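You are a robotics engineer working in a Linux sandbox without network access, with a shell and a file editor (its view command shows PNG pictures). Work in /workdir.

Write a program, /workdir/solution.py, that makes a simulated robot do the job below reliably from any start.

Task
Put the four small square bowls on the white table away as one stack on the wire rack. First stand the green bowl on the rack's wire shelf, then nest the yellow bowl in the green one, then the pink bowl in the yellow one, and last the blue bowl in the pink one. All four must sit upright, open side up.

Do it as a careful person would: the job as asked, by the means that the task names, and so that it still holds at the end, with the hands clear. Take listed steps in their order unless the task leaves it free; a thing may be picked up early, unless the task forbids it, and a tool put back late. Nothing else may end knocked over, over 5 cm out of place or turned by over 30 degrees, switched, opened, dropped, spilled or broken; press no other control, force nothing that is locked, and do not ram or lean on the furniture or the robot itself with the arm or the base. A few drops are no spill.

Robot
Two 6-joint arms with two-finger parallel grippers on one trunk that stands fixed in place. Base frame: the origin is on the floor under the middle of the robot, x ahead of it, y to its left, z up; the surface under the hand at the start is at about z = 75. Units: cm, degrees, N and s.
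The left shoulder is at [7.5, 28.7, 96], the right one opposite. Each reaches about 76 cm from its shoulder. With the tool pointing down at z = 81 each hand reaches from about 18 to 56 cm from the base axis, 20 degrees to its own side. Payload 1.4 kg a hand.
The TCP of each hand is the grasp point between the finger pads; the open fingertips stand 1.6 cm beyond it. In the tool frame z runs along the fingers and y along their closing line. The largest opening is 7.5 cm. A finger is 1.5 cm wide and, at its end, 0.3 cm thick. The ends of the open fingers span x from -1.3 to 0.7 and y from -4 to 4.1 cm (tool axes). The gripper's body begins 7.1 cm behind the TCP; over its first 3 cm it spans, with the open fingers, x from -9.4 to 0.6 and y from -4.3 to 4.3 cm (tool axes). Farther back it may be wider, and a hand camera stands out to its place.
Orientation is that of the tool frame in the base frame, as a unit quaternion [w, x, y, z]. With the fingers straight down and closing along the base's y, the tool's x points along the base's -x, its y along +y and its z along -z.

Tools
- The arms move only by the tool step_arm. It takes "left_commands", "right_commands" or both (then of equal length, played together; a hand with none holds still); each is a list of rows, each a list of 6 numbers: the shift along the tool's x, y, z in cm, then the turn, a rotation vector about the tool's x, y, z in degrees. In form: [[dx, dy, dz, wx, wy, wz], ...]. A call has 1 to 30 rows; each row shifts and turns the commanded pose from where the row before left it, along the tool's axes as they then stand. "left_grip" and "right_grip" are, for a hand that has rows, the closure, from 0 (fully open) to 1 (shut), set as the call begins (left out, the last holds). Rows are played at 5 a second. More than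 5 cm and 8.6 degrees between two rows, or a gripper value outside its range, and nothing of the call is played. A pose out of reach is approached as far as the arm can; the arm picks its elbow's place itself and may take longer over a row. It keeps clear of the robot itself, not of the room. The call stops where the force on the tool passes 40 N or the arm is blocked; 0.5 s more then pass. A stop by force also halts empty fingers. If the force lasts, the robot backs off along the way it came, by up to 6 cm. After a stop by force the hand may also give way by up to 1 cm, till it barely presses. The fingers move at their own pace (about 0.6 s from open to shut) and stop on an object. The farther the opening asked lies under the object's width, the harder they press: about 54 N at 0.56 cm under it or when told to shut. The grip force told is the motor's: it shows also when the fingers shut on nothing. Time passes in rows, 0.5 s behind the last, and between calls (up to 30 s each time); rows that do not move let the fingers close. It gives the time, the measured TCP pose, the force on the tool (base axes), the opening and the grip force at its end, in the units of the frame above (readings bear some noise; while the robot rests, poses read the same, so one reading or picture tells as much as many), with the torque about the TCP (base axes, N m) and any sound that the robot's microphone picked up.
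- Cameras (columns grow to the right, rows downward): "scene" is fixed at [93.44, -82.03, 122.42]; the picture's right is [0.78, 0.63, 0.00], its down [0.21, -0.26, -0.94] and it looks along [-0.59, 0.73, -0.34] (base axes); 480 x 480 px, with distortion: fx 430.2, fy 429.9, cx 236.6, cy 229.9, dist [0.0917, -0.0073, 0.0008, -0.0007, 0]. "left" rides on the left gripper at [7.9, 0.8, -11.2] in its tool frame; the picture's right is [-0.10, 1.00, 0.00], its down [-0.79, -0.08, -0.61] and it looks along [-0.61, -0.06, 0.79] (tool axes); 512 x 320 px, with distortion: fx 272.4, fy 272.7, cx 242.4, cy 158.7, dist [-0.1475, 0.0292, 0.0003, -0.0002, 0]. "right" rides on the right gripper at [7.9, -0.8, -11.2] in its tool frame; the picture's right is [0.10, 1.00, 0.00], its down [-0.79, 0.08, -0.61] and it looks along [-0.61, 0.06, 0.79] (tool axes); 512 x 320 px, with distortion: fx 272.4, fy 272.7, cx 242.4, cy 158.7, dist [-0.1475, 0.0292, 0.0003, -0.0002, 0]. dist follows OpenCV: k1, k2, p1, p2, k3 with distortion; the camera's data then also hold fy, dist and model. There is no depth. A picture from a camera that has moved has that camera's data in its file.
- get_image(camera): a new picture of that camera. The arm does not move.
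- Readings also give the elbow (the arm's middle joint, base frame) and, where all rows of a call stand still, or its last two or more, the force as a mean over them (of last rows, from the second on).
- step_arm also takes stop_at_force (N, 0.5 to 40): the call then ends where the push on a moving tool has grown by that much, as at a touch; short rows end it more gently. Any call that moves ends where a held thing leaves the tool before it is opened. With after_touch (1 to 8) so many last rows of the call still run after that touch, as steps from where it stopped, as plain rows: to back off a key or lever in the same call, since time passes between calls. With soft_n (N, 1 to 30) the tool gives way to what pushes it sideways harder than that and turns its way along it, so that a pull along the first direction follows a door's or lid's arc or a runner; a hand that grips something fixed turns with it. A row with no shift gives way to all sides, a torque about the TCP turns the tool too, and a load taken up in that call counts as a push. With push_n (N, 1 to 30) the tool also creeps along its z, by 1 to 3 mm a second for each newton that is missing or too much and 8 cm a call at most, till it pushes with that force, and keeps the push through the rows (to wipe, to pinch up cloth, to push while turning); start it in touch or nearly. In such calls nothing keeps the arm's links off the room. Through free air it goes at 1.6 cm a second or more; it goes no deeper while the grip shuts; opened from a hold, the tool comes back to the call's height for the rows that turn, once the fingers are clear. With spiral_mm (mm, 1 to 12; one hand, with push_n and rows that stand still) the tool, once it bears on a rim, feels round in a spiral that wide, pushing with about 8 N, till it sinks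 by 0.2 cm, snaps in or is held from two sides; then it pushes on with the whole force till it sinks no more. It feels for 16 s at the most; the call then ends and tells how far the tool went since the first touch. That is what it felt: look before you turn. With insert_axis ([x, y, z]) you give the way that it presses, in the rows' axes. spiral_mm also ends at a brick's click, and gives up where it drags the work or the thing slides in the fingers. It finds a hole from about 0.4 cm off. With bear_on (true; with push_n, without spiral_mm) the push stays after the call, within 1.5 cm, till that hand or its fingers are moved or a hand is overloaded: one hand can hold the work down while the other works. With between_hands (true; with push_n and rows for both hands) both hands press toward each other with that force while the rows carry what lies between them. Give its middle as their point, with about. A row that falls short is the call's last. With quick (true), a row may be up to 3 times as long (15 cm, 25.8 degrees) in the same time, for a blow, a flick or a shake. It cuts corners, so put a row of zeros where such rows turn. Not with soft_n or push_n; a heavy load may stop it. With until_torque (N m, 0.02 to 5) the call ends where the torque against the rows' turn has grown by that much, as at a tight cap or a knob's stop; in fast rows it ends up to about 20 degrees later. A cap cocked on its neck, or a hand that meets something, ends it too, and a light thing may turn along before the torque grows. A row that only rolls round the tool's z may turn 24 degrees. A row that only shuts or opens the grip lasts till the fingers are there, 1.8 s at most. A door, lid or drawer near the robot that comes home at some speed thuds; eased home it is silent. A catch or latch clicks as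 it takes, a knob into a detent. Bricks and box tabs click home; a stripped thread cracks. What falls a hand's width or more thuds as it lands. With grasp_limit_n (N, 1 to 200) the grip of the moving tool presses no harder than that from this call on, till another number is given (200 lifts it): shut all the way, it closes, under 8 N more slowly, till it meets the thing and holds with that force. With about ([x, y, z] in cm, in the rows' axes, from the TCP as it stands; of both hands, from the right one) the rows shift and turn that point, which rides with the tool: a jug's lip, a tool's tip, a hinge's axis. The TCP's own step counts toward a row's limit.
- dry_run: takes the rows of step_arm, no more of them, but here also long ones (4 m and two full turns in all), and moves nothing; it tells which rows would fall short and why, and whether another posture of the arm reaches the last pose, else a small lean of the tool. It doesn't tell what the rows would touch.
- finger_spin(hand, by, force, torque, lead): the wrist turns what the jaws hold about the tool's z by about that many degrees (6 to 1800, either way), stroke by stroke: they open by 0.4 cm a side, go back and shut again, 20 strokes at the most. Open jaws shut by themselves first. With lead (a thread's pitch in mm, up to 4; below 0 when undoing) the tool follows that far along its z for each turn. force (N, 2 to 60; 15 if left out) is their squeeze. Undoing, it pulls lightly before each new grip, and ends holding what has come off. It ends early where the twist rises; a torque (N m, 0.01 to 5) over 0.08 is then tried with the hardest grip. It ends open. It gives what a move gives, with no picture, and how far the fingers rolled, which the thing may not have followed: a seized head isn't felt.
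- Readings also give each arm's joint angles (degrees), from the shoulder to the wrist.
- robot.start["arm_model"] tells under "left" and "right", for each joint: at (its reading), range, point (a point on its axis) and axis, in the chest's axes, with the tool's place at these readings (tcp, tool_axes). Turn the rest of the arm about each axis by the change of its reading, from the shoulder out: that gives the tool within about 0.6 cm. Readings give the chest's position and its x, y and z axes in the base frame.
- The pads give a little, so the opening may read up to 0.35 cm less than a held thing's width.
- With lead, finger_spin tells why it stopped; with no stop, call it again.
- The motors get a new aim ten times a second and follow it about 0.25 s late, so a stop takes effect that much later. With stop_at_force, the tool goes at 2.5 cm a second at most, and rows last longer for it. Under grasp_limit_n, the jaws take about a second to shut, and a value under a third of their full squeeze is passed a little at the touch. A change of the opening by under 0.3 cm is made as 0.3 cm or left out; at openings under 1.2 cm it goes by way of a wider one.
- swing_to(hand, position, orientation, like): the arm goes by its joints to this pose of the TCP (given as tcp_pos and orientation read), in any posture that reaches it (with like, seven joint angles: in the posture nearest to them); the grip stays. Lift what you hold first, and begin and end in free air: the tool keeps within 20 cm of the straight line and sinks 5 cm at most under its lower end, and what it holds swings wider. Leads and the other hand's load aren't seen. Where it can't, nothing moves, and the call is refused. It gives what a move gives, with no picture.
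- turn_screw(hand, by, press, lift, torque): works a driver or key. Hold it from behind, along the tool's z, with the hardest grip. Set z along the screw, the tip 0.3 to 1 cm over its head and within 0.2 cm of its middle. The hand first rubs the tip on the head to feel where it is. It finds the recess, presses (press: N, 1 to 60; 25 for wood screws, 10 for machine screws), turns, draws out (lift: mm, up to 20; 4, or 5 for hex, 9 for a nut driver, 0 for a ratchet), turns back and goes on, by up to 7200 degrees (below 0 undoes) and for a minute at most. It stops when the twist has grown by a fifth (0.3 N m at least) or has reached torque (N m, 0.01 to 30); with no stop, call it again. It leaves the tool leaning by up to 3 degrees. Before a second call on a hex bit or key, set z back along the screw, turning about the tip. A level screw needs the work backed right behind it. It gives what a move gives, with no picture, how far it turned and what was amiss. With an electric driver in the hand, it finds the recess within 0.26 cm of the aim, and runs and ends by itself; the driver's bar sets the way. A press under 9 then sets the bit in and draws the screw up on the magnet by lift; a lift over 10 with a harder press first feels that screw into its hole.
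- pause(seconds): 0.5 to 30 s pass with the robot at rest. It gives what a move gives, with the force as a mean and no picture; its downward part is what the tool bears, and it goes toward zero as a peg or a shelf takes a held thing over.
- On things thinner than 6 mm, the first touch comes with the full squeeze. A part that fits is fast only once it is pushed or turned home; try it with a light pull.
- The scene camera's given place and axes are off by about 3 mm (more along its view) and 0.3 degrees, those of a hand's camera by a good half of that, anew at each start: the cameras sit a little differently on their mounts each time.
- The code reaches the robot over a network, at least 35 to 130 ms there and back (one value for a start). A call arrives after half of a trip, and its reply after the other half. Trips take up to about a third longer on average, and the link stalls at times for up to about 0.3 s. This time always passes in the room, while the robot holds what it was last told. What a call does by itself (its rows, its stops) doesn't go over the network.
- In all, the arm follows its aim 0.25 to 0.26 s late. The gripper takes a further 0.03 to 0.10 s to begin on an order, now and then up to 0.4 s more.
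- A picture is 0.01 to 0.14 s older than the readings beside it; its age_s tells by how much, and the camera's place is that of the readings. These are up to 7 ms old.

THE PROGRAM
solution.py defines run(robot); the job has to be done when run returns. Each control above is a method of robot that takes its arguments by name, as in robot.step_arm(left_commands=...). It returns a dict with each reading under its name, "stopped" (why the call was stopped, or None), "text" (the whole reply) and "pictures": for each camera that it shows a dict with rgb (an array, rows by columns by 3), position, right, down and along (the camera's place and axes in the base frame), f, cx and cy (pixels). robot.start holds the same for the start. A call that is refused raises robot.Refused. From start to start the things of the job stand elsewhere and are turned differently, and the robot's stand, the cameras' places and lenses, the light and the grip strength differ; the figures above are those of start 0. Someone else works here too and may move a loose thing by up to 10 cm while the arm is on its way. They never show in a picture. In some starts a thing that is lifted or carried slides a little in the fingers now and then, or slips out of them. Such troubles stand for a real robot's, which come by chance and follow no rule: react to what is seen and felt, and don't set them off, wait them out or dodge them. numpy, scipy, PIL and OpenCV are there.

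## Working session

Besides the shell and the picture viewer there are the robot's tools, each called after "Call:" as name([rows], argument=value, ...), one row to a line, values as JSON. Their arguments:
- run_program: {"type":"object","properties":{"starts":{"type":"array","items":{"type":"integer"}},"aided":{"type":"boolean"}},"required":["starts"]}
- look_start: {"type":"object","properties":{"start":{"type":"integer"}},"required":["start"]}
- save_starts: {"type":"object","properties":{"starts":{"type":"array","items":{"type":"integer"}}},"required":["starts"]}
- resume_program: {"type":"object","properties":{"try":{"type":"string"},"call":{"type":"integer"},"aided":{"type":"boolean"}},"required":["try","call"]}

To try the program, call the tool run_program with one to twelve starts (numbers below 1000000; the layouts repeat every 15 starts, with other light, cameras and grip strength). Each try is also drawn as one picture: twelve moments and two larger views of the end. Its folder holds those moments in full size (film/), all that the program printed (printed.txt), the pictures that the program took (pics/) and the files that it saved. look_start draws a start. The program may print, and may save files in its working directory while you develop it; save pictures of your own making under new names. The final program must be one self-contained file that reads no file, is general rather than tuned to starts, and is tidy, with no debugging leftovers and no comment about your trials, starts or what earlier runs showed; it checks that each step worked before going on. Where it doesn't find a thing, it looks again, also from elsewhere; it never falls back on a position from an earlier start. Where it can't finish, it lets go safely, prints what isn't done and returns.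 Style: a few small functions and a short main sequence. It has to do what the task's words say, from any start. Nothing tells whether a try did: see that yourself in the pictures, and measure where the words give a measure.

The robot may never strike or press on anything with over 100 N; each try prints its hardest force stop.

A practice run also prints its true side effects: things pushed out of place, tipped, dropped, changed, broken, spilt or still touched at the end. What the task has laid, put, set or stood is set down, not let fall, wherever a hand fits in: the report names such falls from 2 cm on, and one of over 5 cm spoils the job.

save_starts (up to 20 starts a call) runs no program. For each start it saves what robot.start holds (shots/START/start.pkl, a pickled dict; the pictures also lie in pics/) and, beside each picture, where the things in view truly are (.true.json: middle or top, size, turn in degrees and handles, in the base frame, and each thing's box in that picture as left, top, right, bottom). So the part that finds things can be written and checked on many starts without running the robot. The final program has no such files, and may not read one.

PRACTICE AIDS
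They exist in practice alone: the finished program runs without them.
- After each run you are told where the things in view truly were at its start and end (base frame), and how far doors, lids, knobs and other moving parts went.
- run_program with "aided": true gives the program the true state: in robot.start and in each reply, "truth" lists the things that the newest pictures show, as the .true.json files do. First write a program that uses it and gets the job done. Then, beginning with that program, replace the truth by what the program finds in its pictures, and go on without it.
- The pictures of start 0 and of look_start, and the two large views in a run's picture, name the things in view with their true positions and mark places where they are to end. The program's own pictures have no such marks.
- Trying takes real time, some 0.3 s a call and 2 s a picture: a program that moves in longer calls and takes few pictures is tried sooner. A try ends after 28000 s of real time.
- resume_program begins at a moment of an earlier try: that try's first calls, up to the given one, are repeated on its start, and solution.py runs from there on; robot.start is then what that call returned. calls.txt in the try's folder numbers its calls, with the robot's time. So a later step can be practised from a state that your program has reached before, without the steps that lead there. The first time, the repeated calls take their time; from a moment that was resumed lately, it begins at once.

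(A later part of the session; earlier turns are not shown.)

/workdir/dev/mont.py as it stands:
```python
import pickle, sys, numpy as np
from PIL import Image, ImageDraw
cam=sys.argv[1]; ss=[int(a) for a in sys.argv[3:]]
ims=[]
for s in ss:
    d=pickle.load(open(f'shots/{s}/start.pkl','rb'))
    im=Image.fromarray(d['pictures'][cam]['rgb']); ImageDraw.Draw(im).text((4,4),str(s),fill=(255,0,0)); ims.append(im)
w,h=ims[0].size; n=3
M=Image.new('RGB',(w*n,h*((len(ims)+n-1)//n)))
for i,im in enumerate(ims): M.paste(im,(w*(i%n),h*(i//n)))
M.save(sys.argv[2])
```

View /workdir/dev/m1.png

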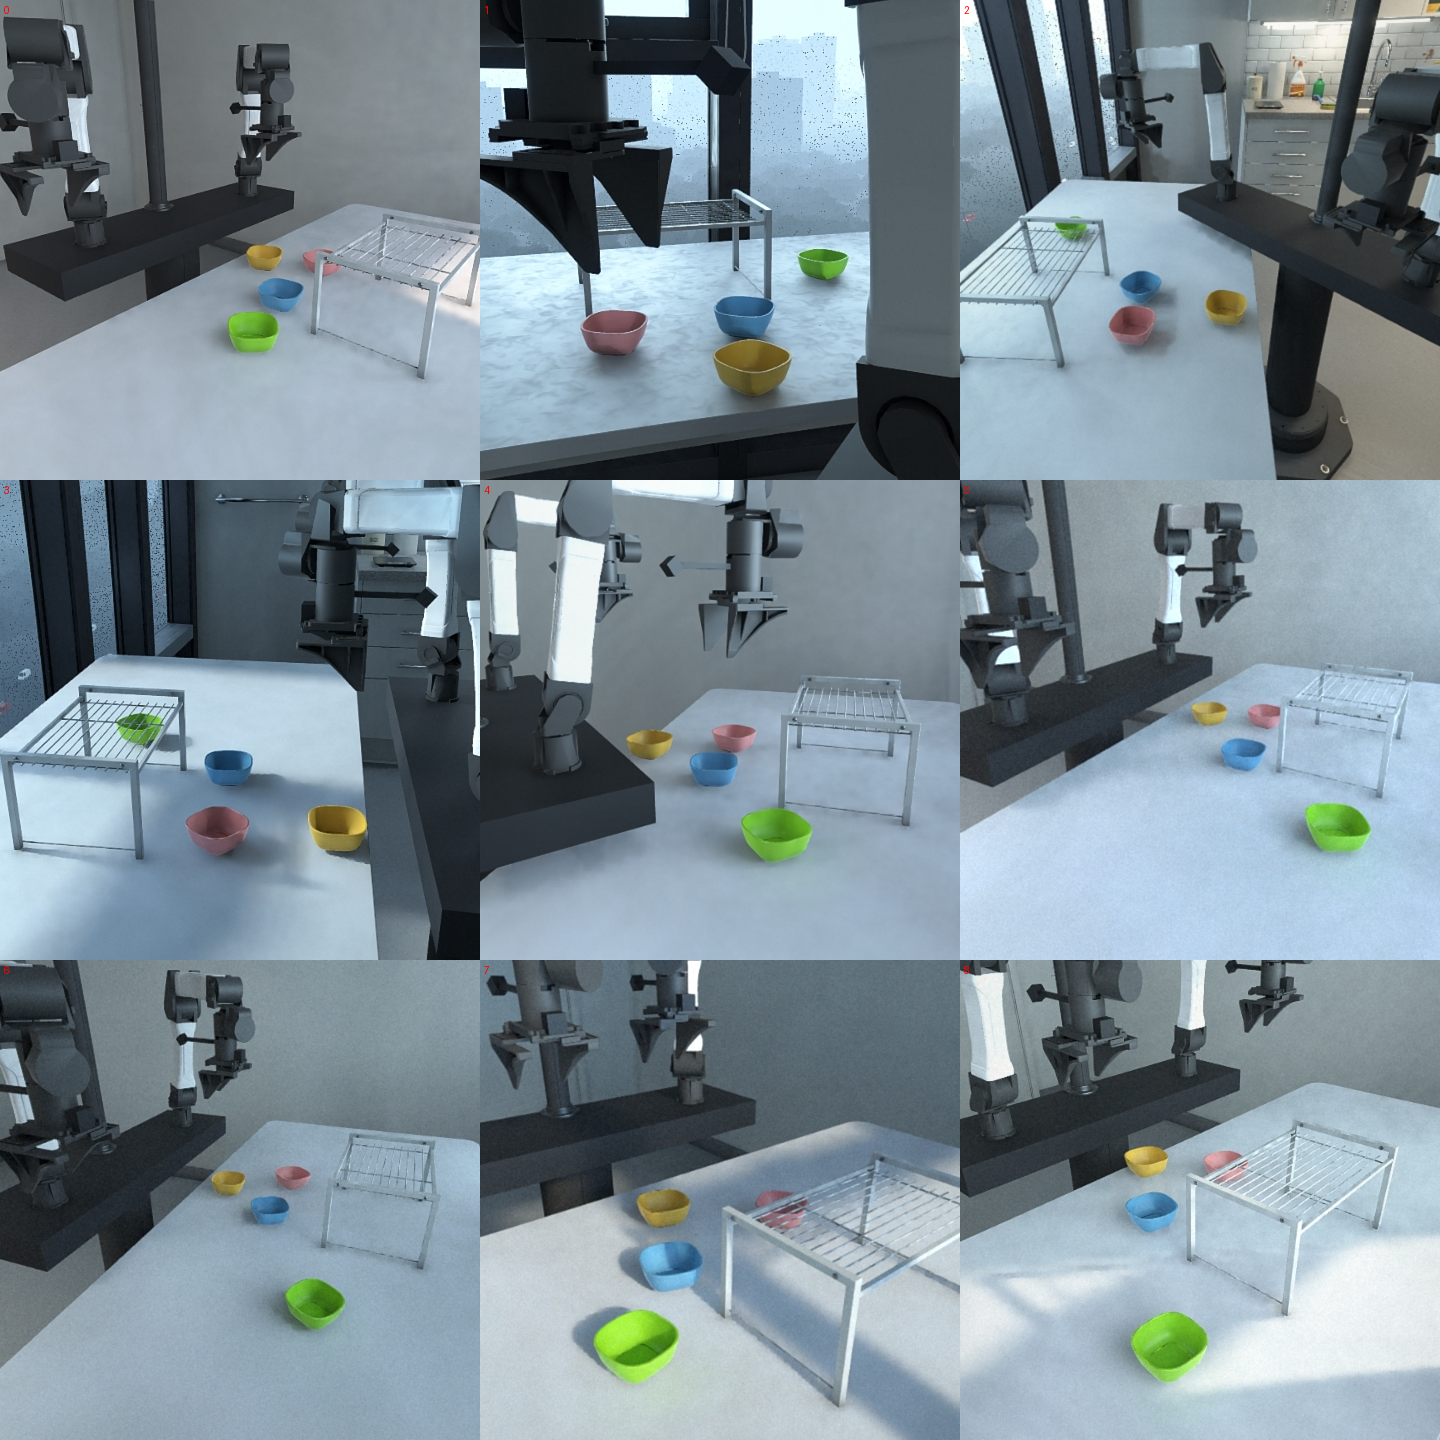

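View /workdir/dev/m3.png

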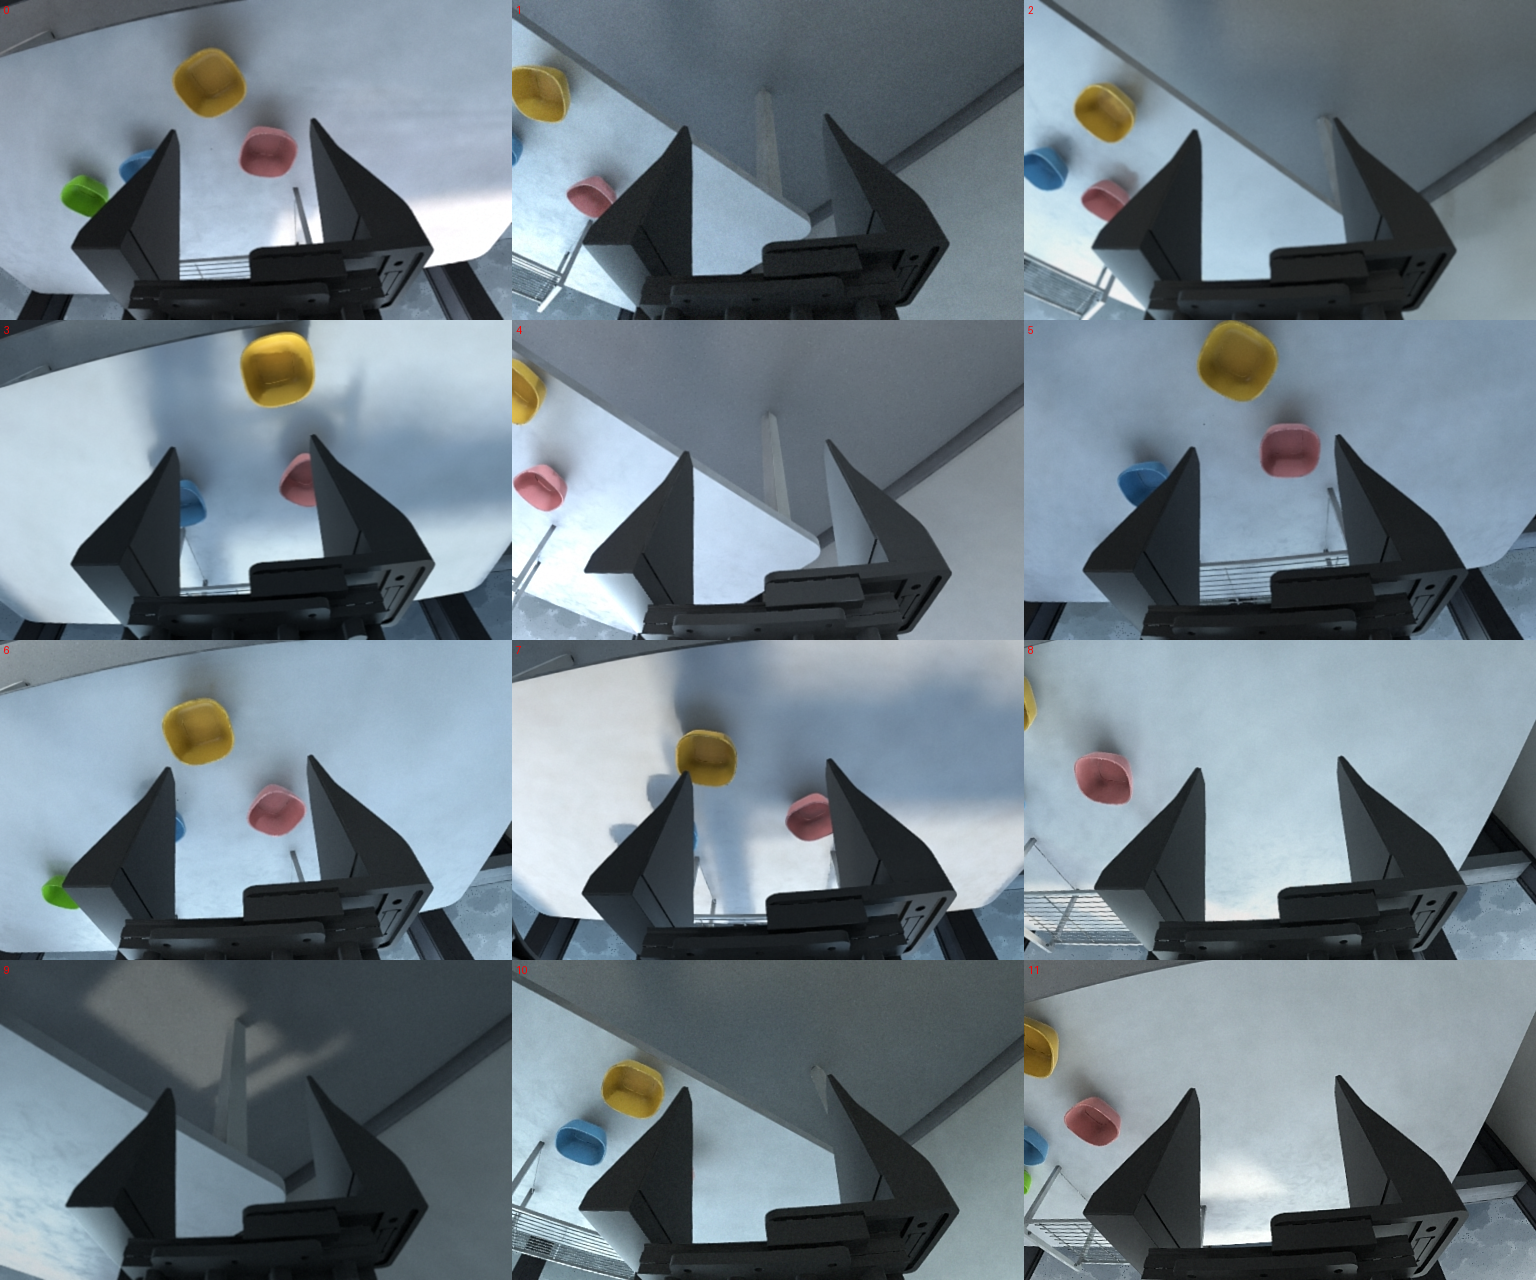

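View /workdir/dev/m2.png

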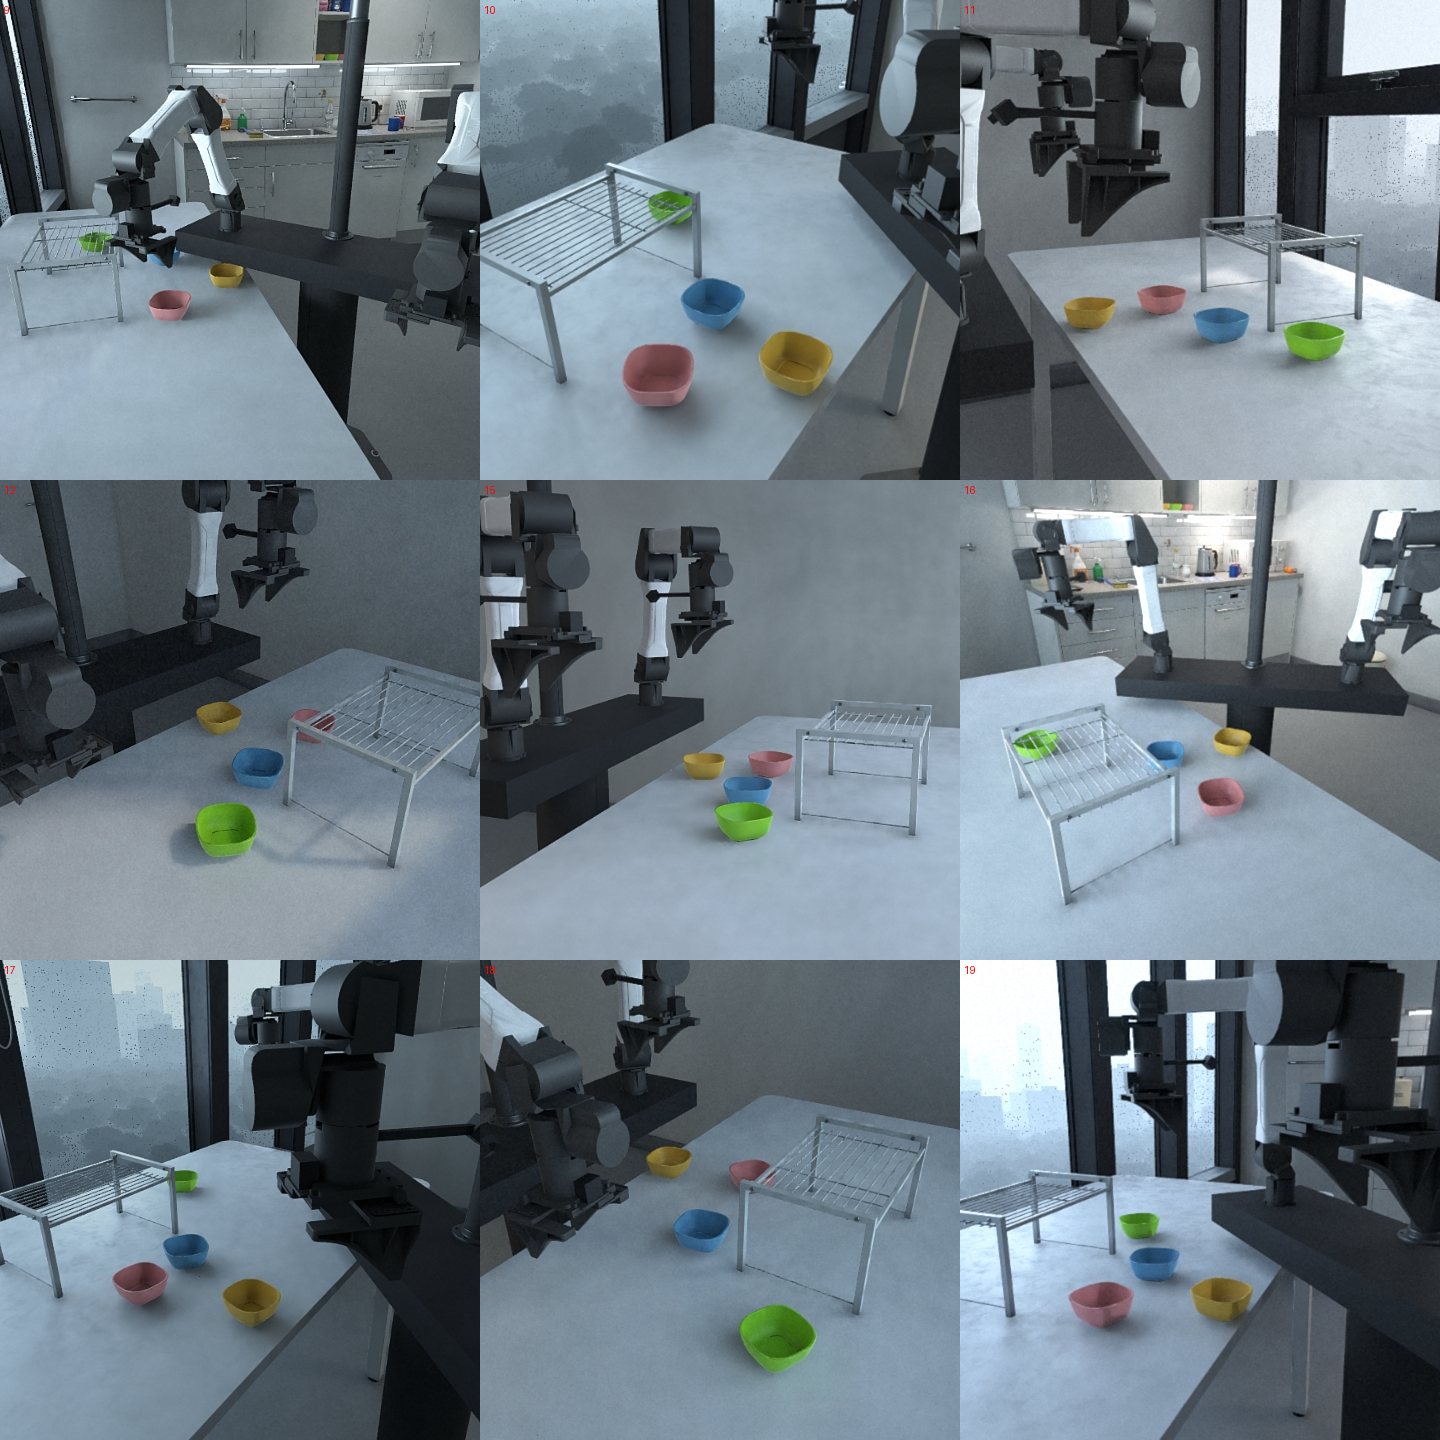

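```bash
cd /workdir; python3 dev/mont.py right dev/m4.png 0 1 2 3 4 5 6 7 8 9 10 11; python3 -c "
from PIL import Image
a=Image.open('shots/7/pics/000_scene.png').resize((1440,1440),Image.BICUBIC); a.save('dev/z.png')"
```

```text
(no output)
```

View /workdir/dev/z.png

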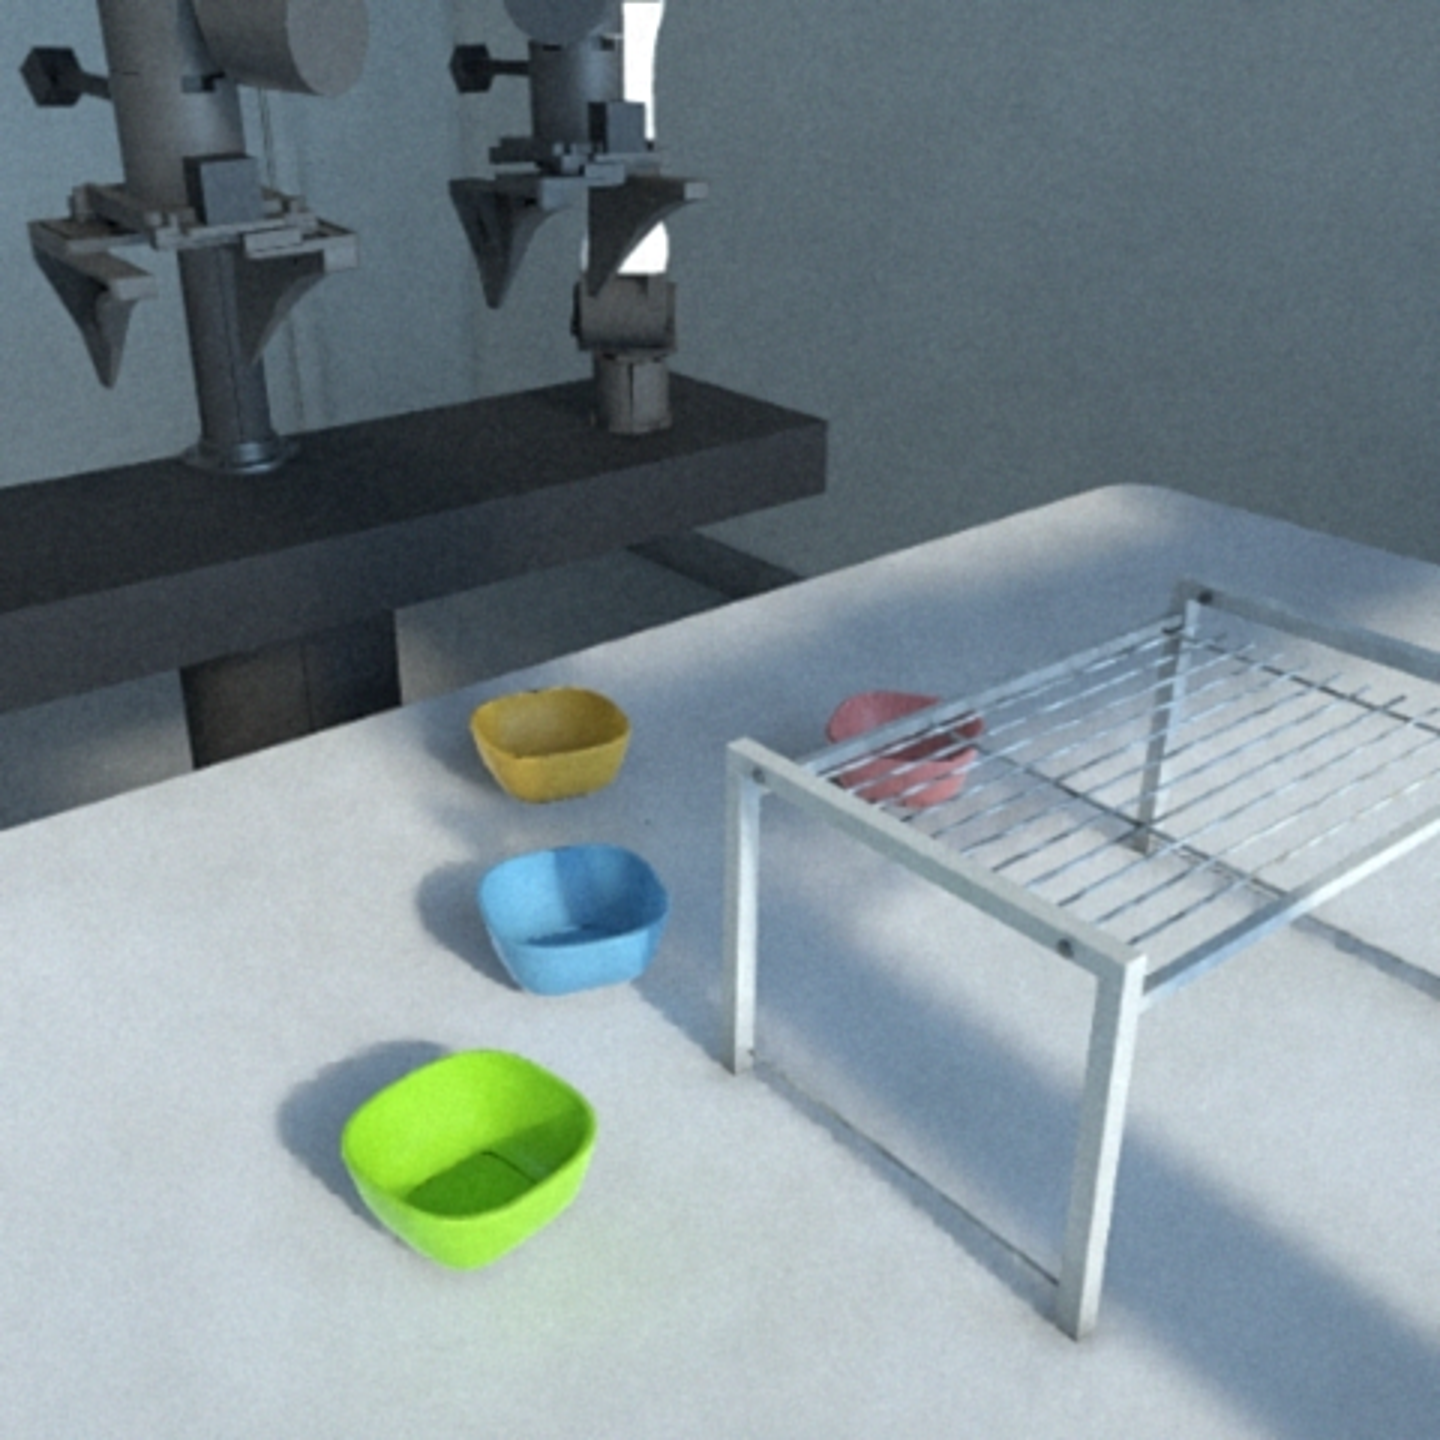

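View /workdir/dev/m4.png

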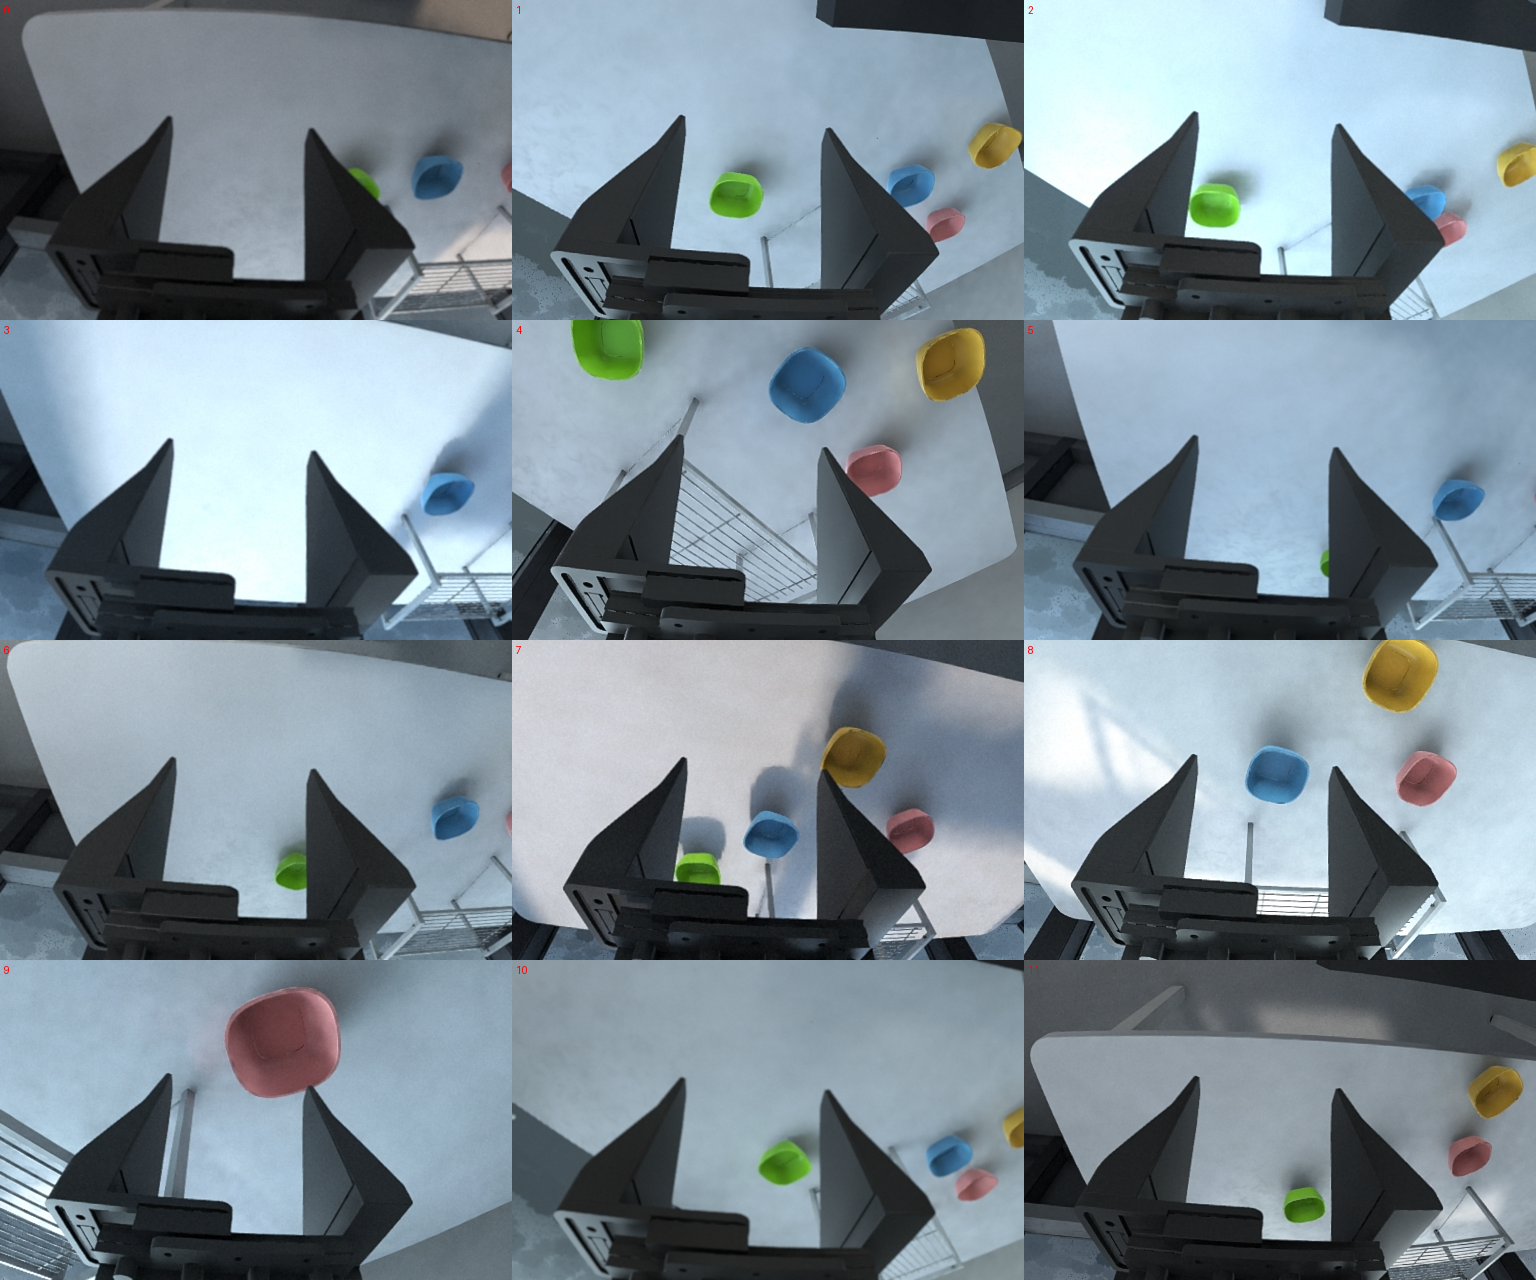

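```bash
cd /workdir; cat > dev/lib0.py <<'E'
import pickle, json, numpy as np, cv2
from scipy.spatial.transform import Rotation as Rot
def load(s):
    d=pickle.load(open(f'/workdir/shots/{s}/start.pkl','rb'))
    T={}
    for c in ['scene','left','right']:
        for t in json.load(open(f'/workdir/shots/{s}/pics/000_{c}.true.json'))['things']:
            T[(t['name'],tuple(t.get('centre',t.get('top'))))]=t
    return d,list(T.values())
def truth_named(things):
    b=[t for t in things if t['name']=='square bowl']
    out=dict(zip(['green','yellow','pink','blue'],b)) if len(b)==4 else {}
    out['rack']=[t for t in things if t['name']=='wire rack' and 'top' in t][0]
    return out
def proj(p,P,dR=None,dt=None):
    R=np.array([p['right'],p['down'],p['along']]); c=np.array(p['position'],float)
    if dR is not None: R=Rot.from_rotvec(dR).as_matrix()@R
    if dt is not None: c=c+dt
    Q=(np.asarray(P,float)-c)@R.T
    x=Q[...,0]/Q[...,2]; y=Q[...,1]/Q[...,2]; r2=x*x+y*y
    k1,k2,p1,p2,k3=p['dist']
    g=1+k1*r2+k2*r2*r2+k3*r2**3
    xd=x*g+2*p1*x*y+p2*(r2+2*x*x); yd=y*g+p1*(r2+2*y*y)+2*p2*x*y
    return np.stack([p['f']*xd+p['cx'],p['fy']*yd+p['cy']],-1)
E
cat > dev/t1.py <<'E'
import sys; sys.path.insert(0,'dev')
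from lib0 import *
from PIL import Image
tiles=[]
for s,c,box in [(9,'right',(210,10,360,150)),(4,'right',(240,10,390,150)),(3,'left',(200,0,350,140)),(1,'scene',(200,290,350,430)),(11,'scene',(250,270,400,410)),(10,'scene',(110,290,260,430))]:
    d,T=load(s); tiles.append(Image.fromarray(d['pictures'][c]['rgb']).crop(box).resize((600,560),Image.BICUBIC))
M=Image.new('RGB',(1800,1120))
for i,t in enumerate(tiles): M.paste(t,(600*(i%3),560*(i//3)))
M.save('dev/z.png')
for s in [0,1,2,3,4,5,9,12]:
    d,T=load(s)
    for h in ['left','right']:
        p=d['pictures'][h]; q=d[h+'_orientation']; R=Rot.from_quat([*q[1:],q[0]]).as_matrix()
        print(s,h,np.round(R.T@(p['position']-np.array(d[h+'_tcp_pos'])),2),np.round(R.T@p['along'],3),p['f'],p['cx'],p['cy'],p['dist'],d[h+'_joint angles'])
E
python3 dev/t1.py
```

```text
0 left [  7.98   0.77 -11.26] [-0.609 -0.06   0.791] 272.4 242.4 158.7 [-0.1475  0.0292  0.0003 -0.0002  0.    ] [40.3, 9.8, 0.0, 82.3, 87.5, 89.6, 40.1]
0 right [  7.79  -0.63 -11.32] [-0.609  0.059  0.791] 272.4 242.4 158.7 [-0.1475  0.0292  0.0003 -0.0002  0.    ] [-37.5, 5.5, 0.0, 87.6, 86.7, 90.5, -37.3]
1 left [  7.85   0.71 -11.27] [-0.606 -0.059  0.793] 272.4 242.4 158.7 [-0.1475  0.0292  0.0003 -0.0002  0.    ] [0.2, 4.8, 0.0, 87.6, 87.5, 89.6, -0.4]
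1 right [  8.06  -0.76 -11.3 ] [-0.607  0.058  0.793] 272.4 242.4 158.7 [-0.1475  0.0292  0.0003 -0.0002  0.    ] [-54.5, 4.2, 0.0, 88.7, 86.9, 90.7, -54.4]
2 left [  7.85   0.81 -11.28] [-0.608 -0.058  0.792] 272.4 242.4 158.7 [-0.1475  0.0292  0.0003 -0.0002  0.    ] [-0.1, 4.7, 0.0, 88.3, 86.7, 89.6, -0.4]
2 right [  7.94  -0.92 -11.27] [-0.609  0.061  0.791] 272.4 242.4 158.7 [-0.1475  0.0292  0.0003 -0.0002  0.    ] [-52.6, 4.3, 0.0, 89.2, 85.9, 90.5, -52.7]
3 left [  7.94   0.81 -11.29] [-0.607 -0.06   0.793] 272.4 242.4 158.7 [-0.1475  0.0292  0.0003 -0.0002  0.    ] [40.3, 9.7, 0.0, 82.2, 87.6, 89.7, 40.2]
3 right [  7.83  -0.69 -11.27] [-0.608  0.061  0.792] 272.4 242.4 158.7 [-0.1475  0.0292  0.0003 -0.0002  0.    ] [-30.4, 5.9, 0.0, 87.0, 86.7, 90.7, -30.3]
4 left [  7.87   0.81 -11.27] [-0.61  -0.059  0.791] 272.4 242.4 158.7 [-0.1475  0.0292  0.0003 -0.0002  0.    ] [0.3, 4.8, 0.0, 87.9, 87.2, 89.7, -0.2]
4 right [  7.85  -0.93 -11.3 ] [-0.61   0.059  0.79 ] 272.4 242.4 158.7 [-0.1475  0.0292  0.0003 -0.0002  0.    ] [-7.1, 9.2, 0.0, 82.8, 87.5, 90.4, -7.6]
5 left [  7.91   0.75 -11.27] [-0.608 -0.061  0.792] 272.4 242.4 158.7 [-0.1475  0.0292  0.0003 -0.0002  0.    ] [26.6, 8.9, 0.0, 83.2, 87.5, 89.7, 26.6]
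5 right [  7.84  -0.67 -11.29] [-0.609  0.06   0.791] 272.4 242.4 158.7 [-0.1475  0.0292  0.0003 -0.0002  0.    ] [-30.2, 6.0, 0.0, 86.8, 86.9, 90.7, -29.9]
9 left [  7.97   0.75 -11.27] [-0.609 -0.059  0.791] 272.4 242.4 158.7 [-0.1475  0.0292  0.0003 -0.0002  0.    ] [0.2, 26.8, 0.0, 93.4, 59.9, 89.6, -0.3]
9 right [  7.85  -0.63 -11.31] [-0.609  0.062  0.791] 272.4 242.4 158.7 [-0.1475  0.0292  0.0003 -0.0002  0.    ] [0.2, 26.7, 0.0, 93.3, 60.0, 89.5, -0.3]
12 left [  7.83   0.78 -11.31] [-0.609 -0.06   0.791] 272.4 242.4 158.7 [-0.1475  0.0292  0.0003 -0.0002  0.    ] [12.3, 8.3, 0.0, 83.8, 87.7, 90.3, 11.9]
12 right [  8.01  -0.88 -11.29] [-0.61   0.059  0.79 ] 272.4 242.4 158.7 [-0.1475  0.0292  0.0003 -0.0002  0.    ] [0.3, 26.8, 0.0, 93.3, 60.0, 90.3, -0.2]
```

View /workdir/dev/z.png

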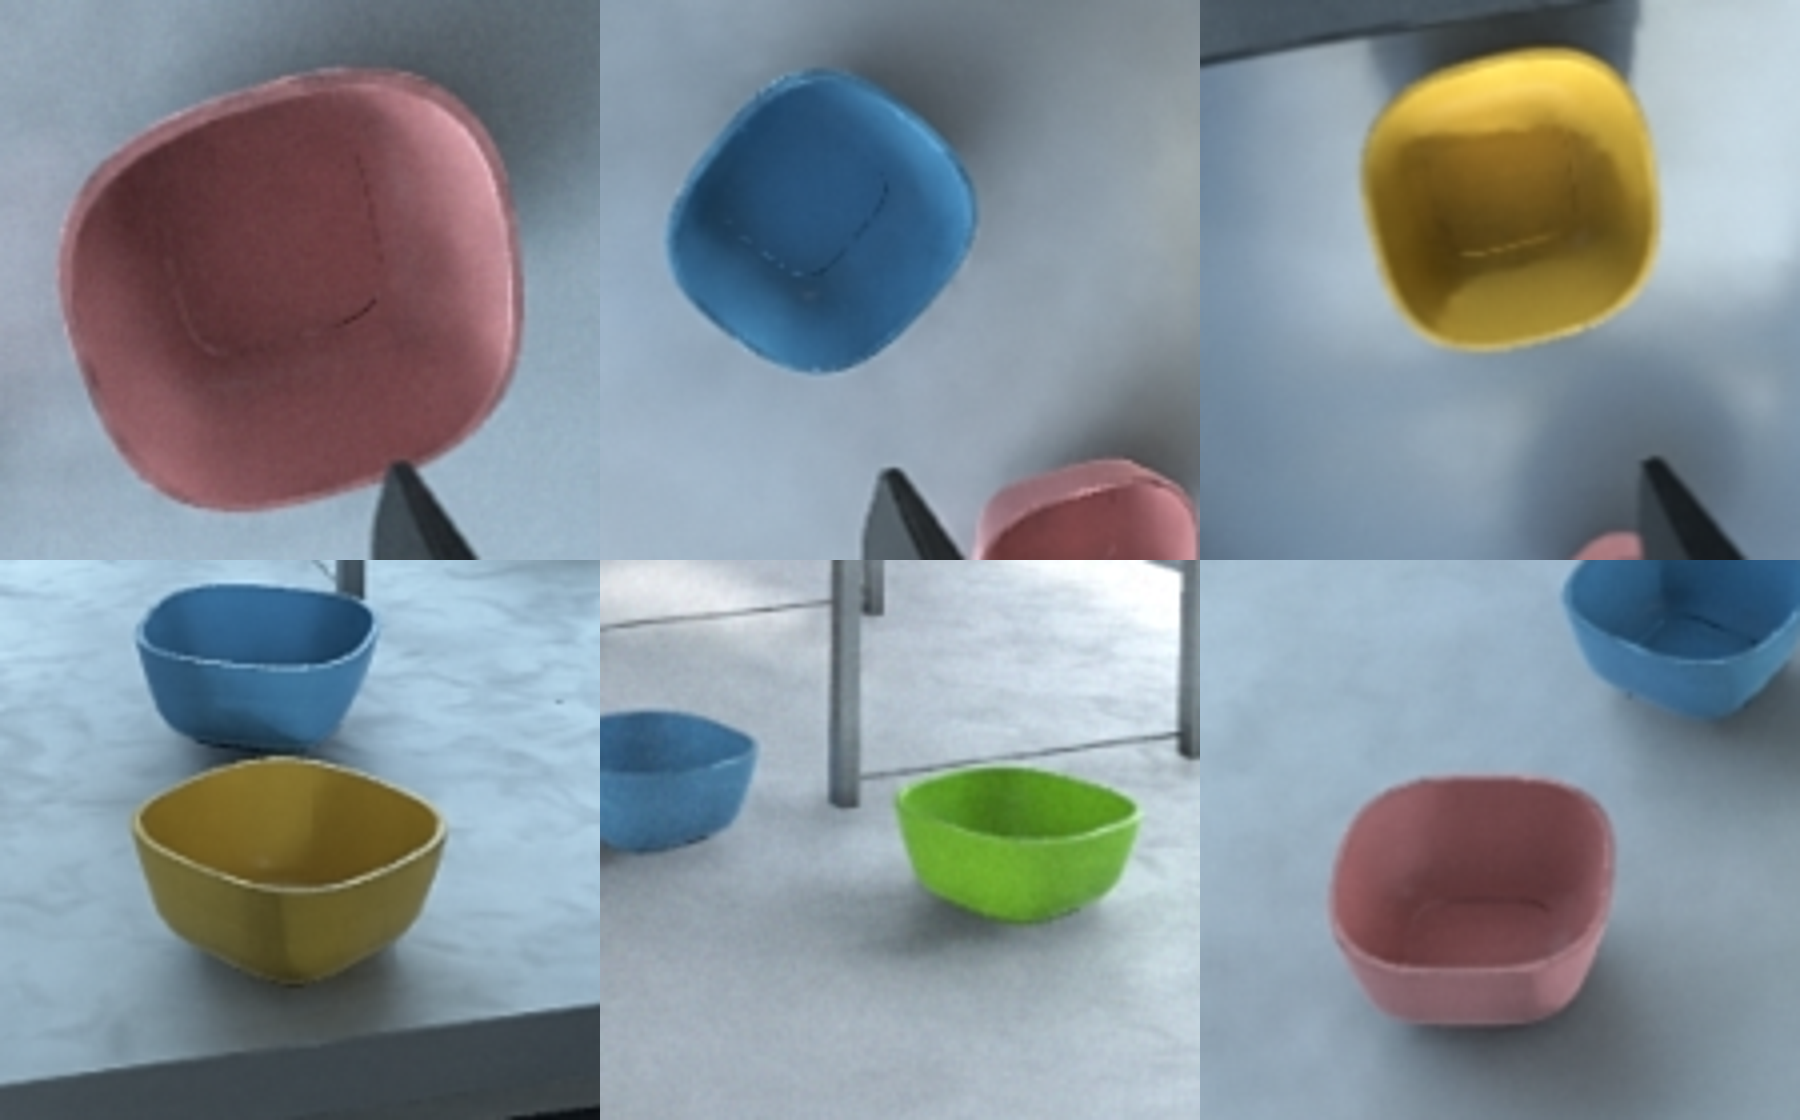

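Call:
save_starts(starts=[20,21,22,23,24,25,26,27,28,29,30,31,32,33,34,35,36,37,43,44])

```text
shots/20: start.pkl, pics/000_scene.true.json, pics/000_right.true.json, pics/000_left.true.json
shots/21: start.pkl, pics/000_scene.true.json, pics/000_right.true.json, pics/000_left.true.json
shots/22: start.pkl, pics/000_scene.true.json, pics/000_right.true.json, pics/000_left.true.json
shots/23: start.pkl, pics/000_scene.true.json, pics/000_right.true.json, pics/000_left.true.json
shots/24: start.pkl, pics/000_scene.true.json, pics/000_right.true.json, pics/000_left.true.json
shots/25: start.pkl, pics/000_scene.true.json, pics/000_right.true.json, pics/000_left.true.json
shots/26: start.pkl, pics/000_scene.true.json, pics/000_right.true.json, pics/000_left.true.json
shots/27: start.pkl, pics/000_scene.true.json, pics/000_right.true.json, pics/000_left.true.json
shots/28: start.pkl, pics/000_scene.true.json, pics/000_right.true.json, pics/000_left.true.json
shots/29: start.pkl, pics/000_scene.true.json, pics/000_right.true.json, pics/000_left.true.json
shots/30: start.pkl, pics/000_scene.true.json, pics/000_right.true.json, pics/000_left.true.json
shots/31: start.pkl, pics/000_scene.true.json, pics/000_right.true.json, pics/000_left.true.json
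shots/32: start.pkl, pics/000_scene.true.json, pics/000_right.true.json, pics/000_left.true.json
shots/33: start.pkl, pics/000_scene.true.json, pics/000_right.true.json, pics/000_left.true.json
shots/34: start.pkl, pics/000_scene.true.json, pics/000_right.true.json, pics/000_left.true.json
shots/35: start.pkl, pics/000_scene.true.json, pics/000_right.true.json, pics/000_left.true.json
shots/36: start.pkl, pics/000_scene.true.json, pics/000_right.true.json, pics/000_left.true.json
shots/37: start.pkl, pics/000_scene.true.json, pics/000_right.true.json, pics/000_left.true.json
shots/43: start.pkl, pics/000_scene.true.json, pics/000_right.true.json, pics/000_left.true.json
shots/44: start.pkl, pics/000_scene.true.json, pics/000_right.true.json, pics/000_left.true.json
```

```bash
cd /workdir; cat > dev/t2.py <<'E'
import sys,glob,os; sys.path.insert(0,'dev')
from lib0 import *
for s in sorted((int(os.path.basename(p)) for p in glob.glob('shots/*')),key=lambda s:(s%15,s)):
    d,T=load(s); N=truth_named(T)
    print(s%15,s,' '.join(f"{k[0]}{v.get('centre',v.get('top'))[:2]}" for k,v in N.items()),N['rack']['yaw'],N['rack']['top'][2], np.round(d['left_tcp_pos']),np.round(d['right_tcp_pos']))
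E
python3 dev/t2.py; python3 dev/mont.py scene dev/m1.png 20 21 22 24 27 28 29 43 44
```

```text
0 0 g[51.4, -26.4] y[31.9, 4.2] p[45.5, 11.0] b[47.1, -10.7] r[68.1, 0.8] -90.0 89.9 [ 25.  10. 103.] [ 25. -48. 103.]
0 15 g[51.4, -26.4] y[31.9, 4.2] p[45.5, 11.0] b[47.1, -10.7] r[68.1, 0.8] -90.0 89.9 [ 25.  11. 103.] [ 25. -48. 103.]
0 30 g[51.4, -26.4] y[31.9, 4.2] p[45.5, 11.0] b[47.1, -10.7] r[68.1, 0.8] -90.0 89.9 [ 25.  11. 103.] [ 25. -48. 103.]
1 1 g[46.1, -53.6] y[36.7, -3.9] p[59.8, -4.4] b[46.1, -19.6] r[67.3, -29.0] -135.0 89.9 [ 31.  30. 103.] [ 18. -54. 103.]
1 16 g[46.1, -53.6] y[36.7, -3.9] p[59.8, -4.4] b[46.1, -19.7] r[67.2, -29.1] -135.0 89.9 [ 31.  30. 103.] [ 18. -53. 103.]
1 31 g[46.1, -53.6] y[36.7, -3.9] p[59.8, -4.4] b[46.1, -19.6] r[67.3, -29.0] -135.0 89.9 [ 31.  30. 103.] [ 18. -53. 103.]
2 2 g[48.7, -57.9] y[39.0, 3.5] p[58.5, -5.4] b[49.6, -16.1] r[70.0, -25.3] -135.0 89.9 [ 31.  30. 103.] [ 19. -53. 103.]
2 17 g[48.7, -57.9] y[39.0, 3.5] p[58.5, -5.4] b[49.6, -16.1] r[70.0, -25.3] -135.0 89.9 [ 31.  30. 103.] [ 19. -53. 103.]
2 32 g[48.7, -57.9] y[39.0, 3.5] p[58.5, -5.4] b[49.6, -16.0] r[70.0, -25.3] -135.0 89.9 [ 31.  30. 103.] [ 19. -53. 103.]
3 3 g[71.3, -22.2] y[27.7, 14.1] p[46.8, 17.7] b[48.6, -5.4] r[68.1, 7.9] -90.0 89.9 [ 25.  10. 103.] [ 27. -45. 103.]
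3 18 g[71.3, -22.2] y[27.7, 14.1] p[46.8, 17.7] b[48.6, -5.4] r[68.1, 7.9] -90.0 89.9 [ 25.  11. 103.] [ 40. -30.  88.]
3 33 g[71.3, -22.2] y[27.7, 14.1] p[46.8, 17.7] b[48.6, -5.4] r[68.1, 7.9] -90.0 89.9 [ 25.  11. 103.] [ 27. -45. 103.]
4 4 g[31.3, -52.3] y[30.5, -7.0] p[49.0, -12.8] b[35.7, -26.5] r[58.7, -37.6] -135.0 89.9 [ 31.  30. 103.] [ 32. -34. 103.]
4 19 g[31.3, -52.3] y[30.5, -7.0] p[49.0, -12.8] b[35.7, -26.5] r[58.7, -37.6] -135.0 89.9 [ 31.  30. 103.] [ 28. -36. 103.]
4 34 g[31.3, -52.3] y[30.5, -7.0] p[49.0, -12.8] b[35.7, -26.5] r[58.7, -37.6] -135.0 89.9 [ 31.  30. 103.] [ 26. -38. 103.]
5 5 g[73.1, -23.0] y[30.8, 13.3] p[45.3, 19.1] b[49.4, -5.7] r[67.2, 11.6] -90.0 89.9 [ 29.  16. 103.] [ 27. -45. 103.]
5 20 g[73.1, -23.0] y[30.8, 13.3] p[45.3, 19.1] b[49.4, -5.7] r[67.2, 11.6] -90.0 89.9 [ 29.  17. 103.] [ 40. -30.  88.]
5 35 g[73.1, -23.0] y[30.8, 13.3] p[45.3, 19.1] b[49.4, -5.7] r[67.2, 11.6] -90.0 89.9 [ 29.  17. 103.] [ 40. -30.  88.]
6 6 g[65.5, -31.8] y[32.2, 8.0] p[48.4, 18.1] b[48.1, -2.9] r[73.0, 6.6] -90.0 89.9 [ 25.  12. 103.] [ 26. -46. 103.]
6 21 g[65.5, -31.8] y[32.2, 8.0] p[48.4, 18.1] b[48.1, -2.9] r[73.0, 6.6] -90.0 89.9 [ 26.  10. 103.] [ 26. -47. 103.]
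6 36 g[65.5, -31.8] y[32.2, 8.0] p[48.4, 18.1] b[48.1, -2.9] r[73.0, 6.6] -90.0 89.9 [ 25.  12. 103.] [ 40. -30.  88.]
7 7 g[66.7, -24.2] y[37.9, -0.5] p[52.2, 16.2] b[54.9, -10.8] r[76.3, 6.6] -90.0 89.9 [ 25.  10. 103.] [ 29. -17. 103.]
7 22 g[66.7, -24.2] y[37.9, -0.5] p[52.2, 16.2] b[54.9, -10.8] r[76.3, 6.6] -90.0 89.9 [ 30.  30. 103.] [ 25. -47. 103.]
7 37 g[66.7, -24.2] y[37.9, -0.5] p[52.2, 16.2] b[54.9, -10.8] r[76.3, 6.6] -90.0 89.9 [ 24.  12. 103.] [ 25. -47. 103.]
8 8 g[71.5, -43.8] y[28.0, -7.3] p[43.4, 3.0] b[44.9, -21.7] r[68.1, -8.9] -90.0 89.9 [ 31.  30. 103.] [ 31. -24. 103.]
8 23 g[71.5, -43.8] y[28.0, -7.3] p[43.4, 3.0] b[44.9, -21.7] r[68.1, -8.9] -90.0 89.9 [ 31.  30. 103.] [ 30. -25. 103.]
9 9 g[20.4, -73.6] y[20.1, -22.6] p[40.7, -25.5] b[17.3, -47.2] r[44.6, -51.7] -135.0 89.9 [40. 30. 88.] [ 40. -30.  89.]
9 24 g[20.4, -73.6] y[20.1, -22.6] p[40.7, -25.5] b[17.3, -47.2] r[44.6, -51.7] -135.0 89.9 [40. 30. 88.] [ 40. -30.  89.]
10 10 g[54.8, -39.4] y[42.4, 10.6] p[61.2, 9.9] b[51.5, -4.4] r[70.8, -11.9] -135.0 89.9 [ 31.  30. 103.] [ 24. -49. 103.]
10 25 g[54.8, -39.4] y[42.4, 10.6] p[61.2, 9.9] b[51.5, -4.4] r[70.8, -11.9] -135.0 89.9 [ 25.  10. 103.] [ 24. -49. 103.]
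11 11 g[63.7, -37.9] y[33.0, -6.5] p[49.0, -3.5] b[53.0, -23.9] r[73.1, -7.7] -90.0 89.9 [ 31.  30. 103.] [ 21. -52. 103.]
11 26 g[63.7, -37.9] y[33.0, -6.5] p[49.0, -3.5] b[53.0, -23.9] r[73.1, -7.7] -90.0 89.9 [ 31.  30. 103.] [ 21. -52. 103.]
12 12 g[57.4, -11.2] y[30.7, 13.1] p[48.0, 24.7] b[50.0, 4.6] r[68.1, 19.4] -90.0 89.9 [ 32.  24. 103.] [ 40. -30.  88.]
12 27 g[57.4, -11.2] y[30.7, 13.1] p[48.0, 24.7] b[50.0, 4.6] r[68.1, 19.4] -90.0 89.9 [ 29.  17. 103.] [ 40. -30.  88.]
13 28 g[69.4, -20.6] y[32.1, 11.9] p[45.4, 26.5] b[49.5, 6.0] r[68.1, 11.6] -90.0 89.9 [ 28.  18. 103.] [ 40. -30.  88.]
13 43 g[69.4, -20.6] y[32.1, 11.9] p[45.4, 26.5] b[49.5, 6.0] r[68.1, 11.6] -90.0 89.9 [ 29.  17. 103.] [ 40. -30.  88.]
14 29 g[56.8, -40.0] y[32.0, -4.0] p[50.5, 4.5] b[50.3, -16.4] r[68.1, -9.1] -90.0 89.9 [ 31.  30. 103.] [ 22. -51. 103.]
14 44 g[56.8, -40.0] y[32.0, -4.0] p[50.5, 4.5] b[50.3, -16.4] r[68.1, -9.1] -90.0 89.9 [ 31.  30. 103.] [ 22. -51. 103.]
```

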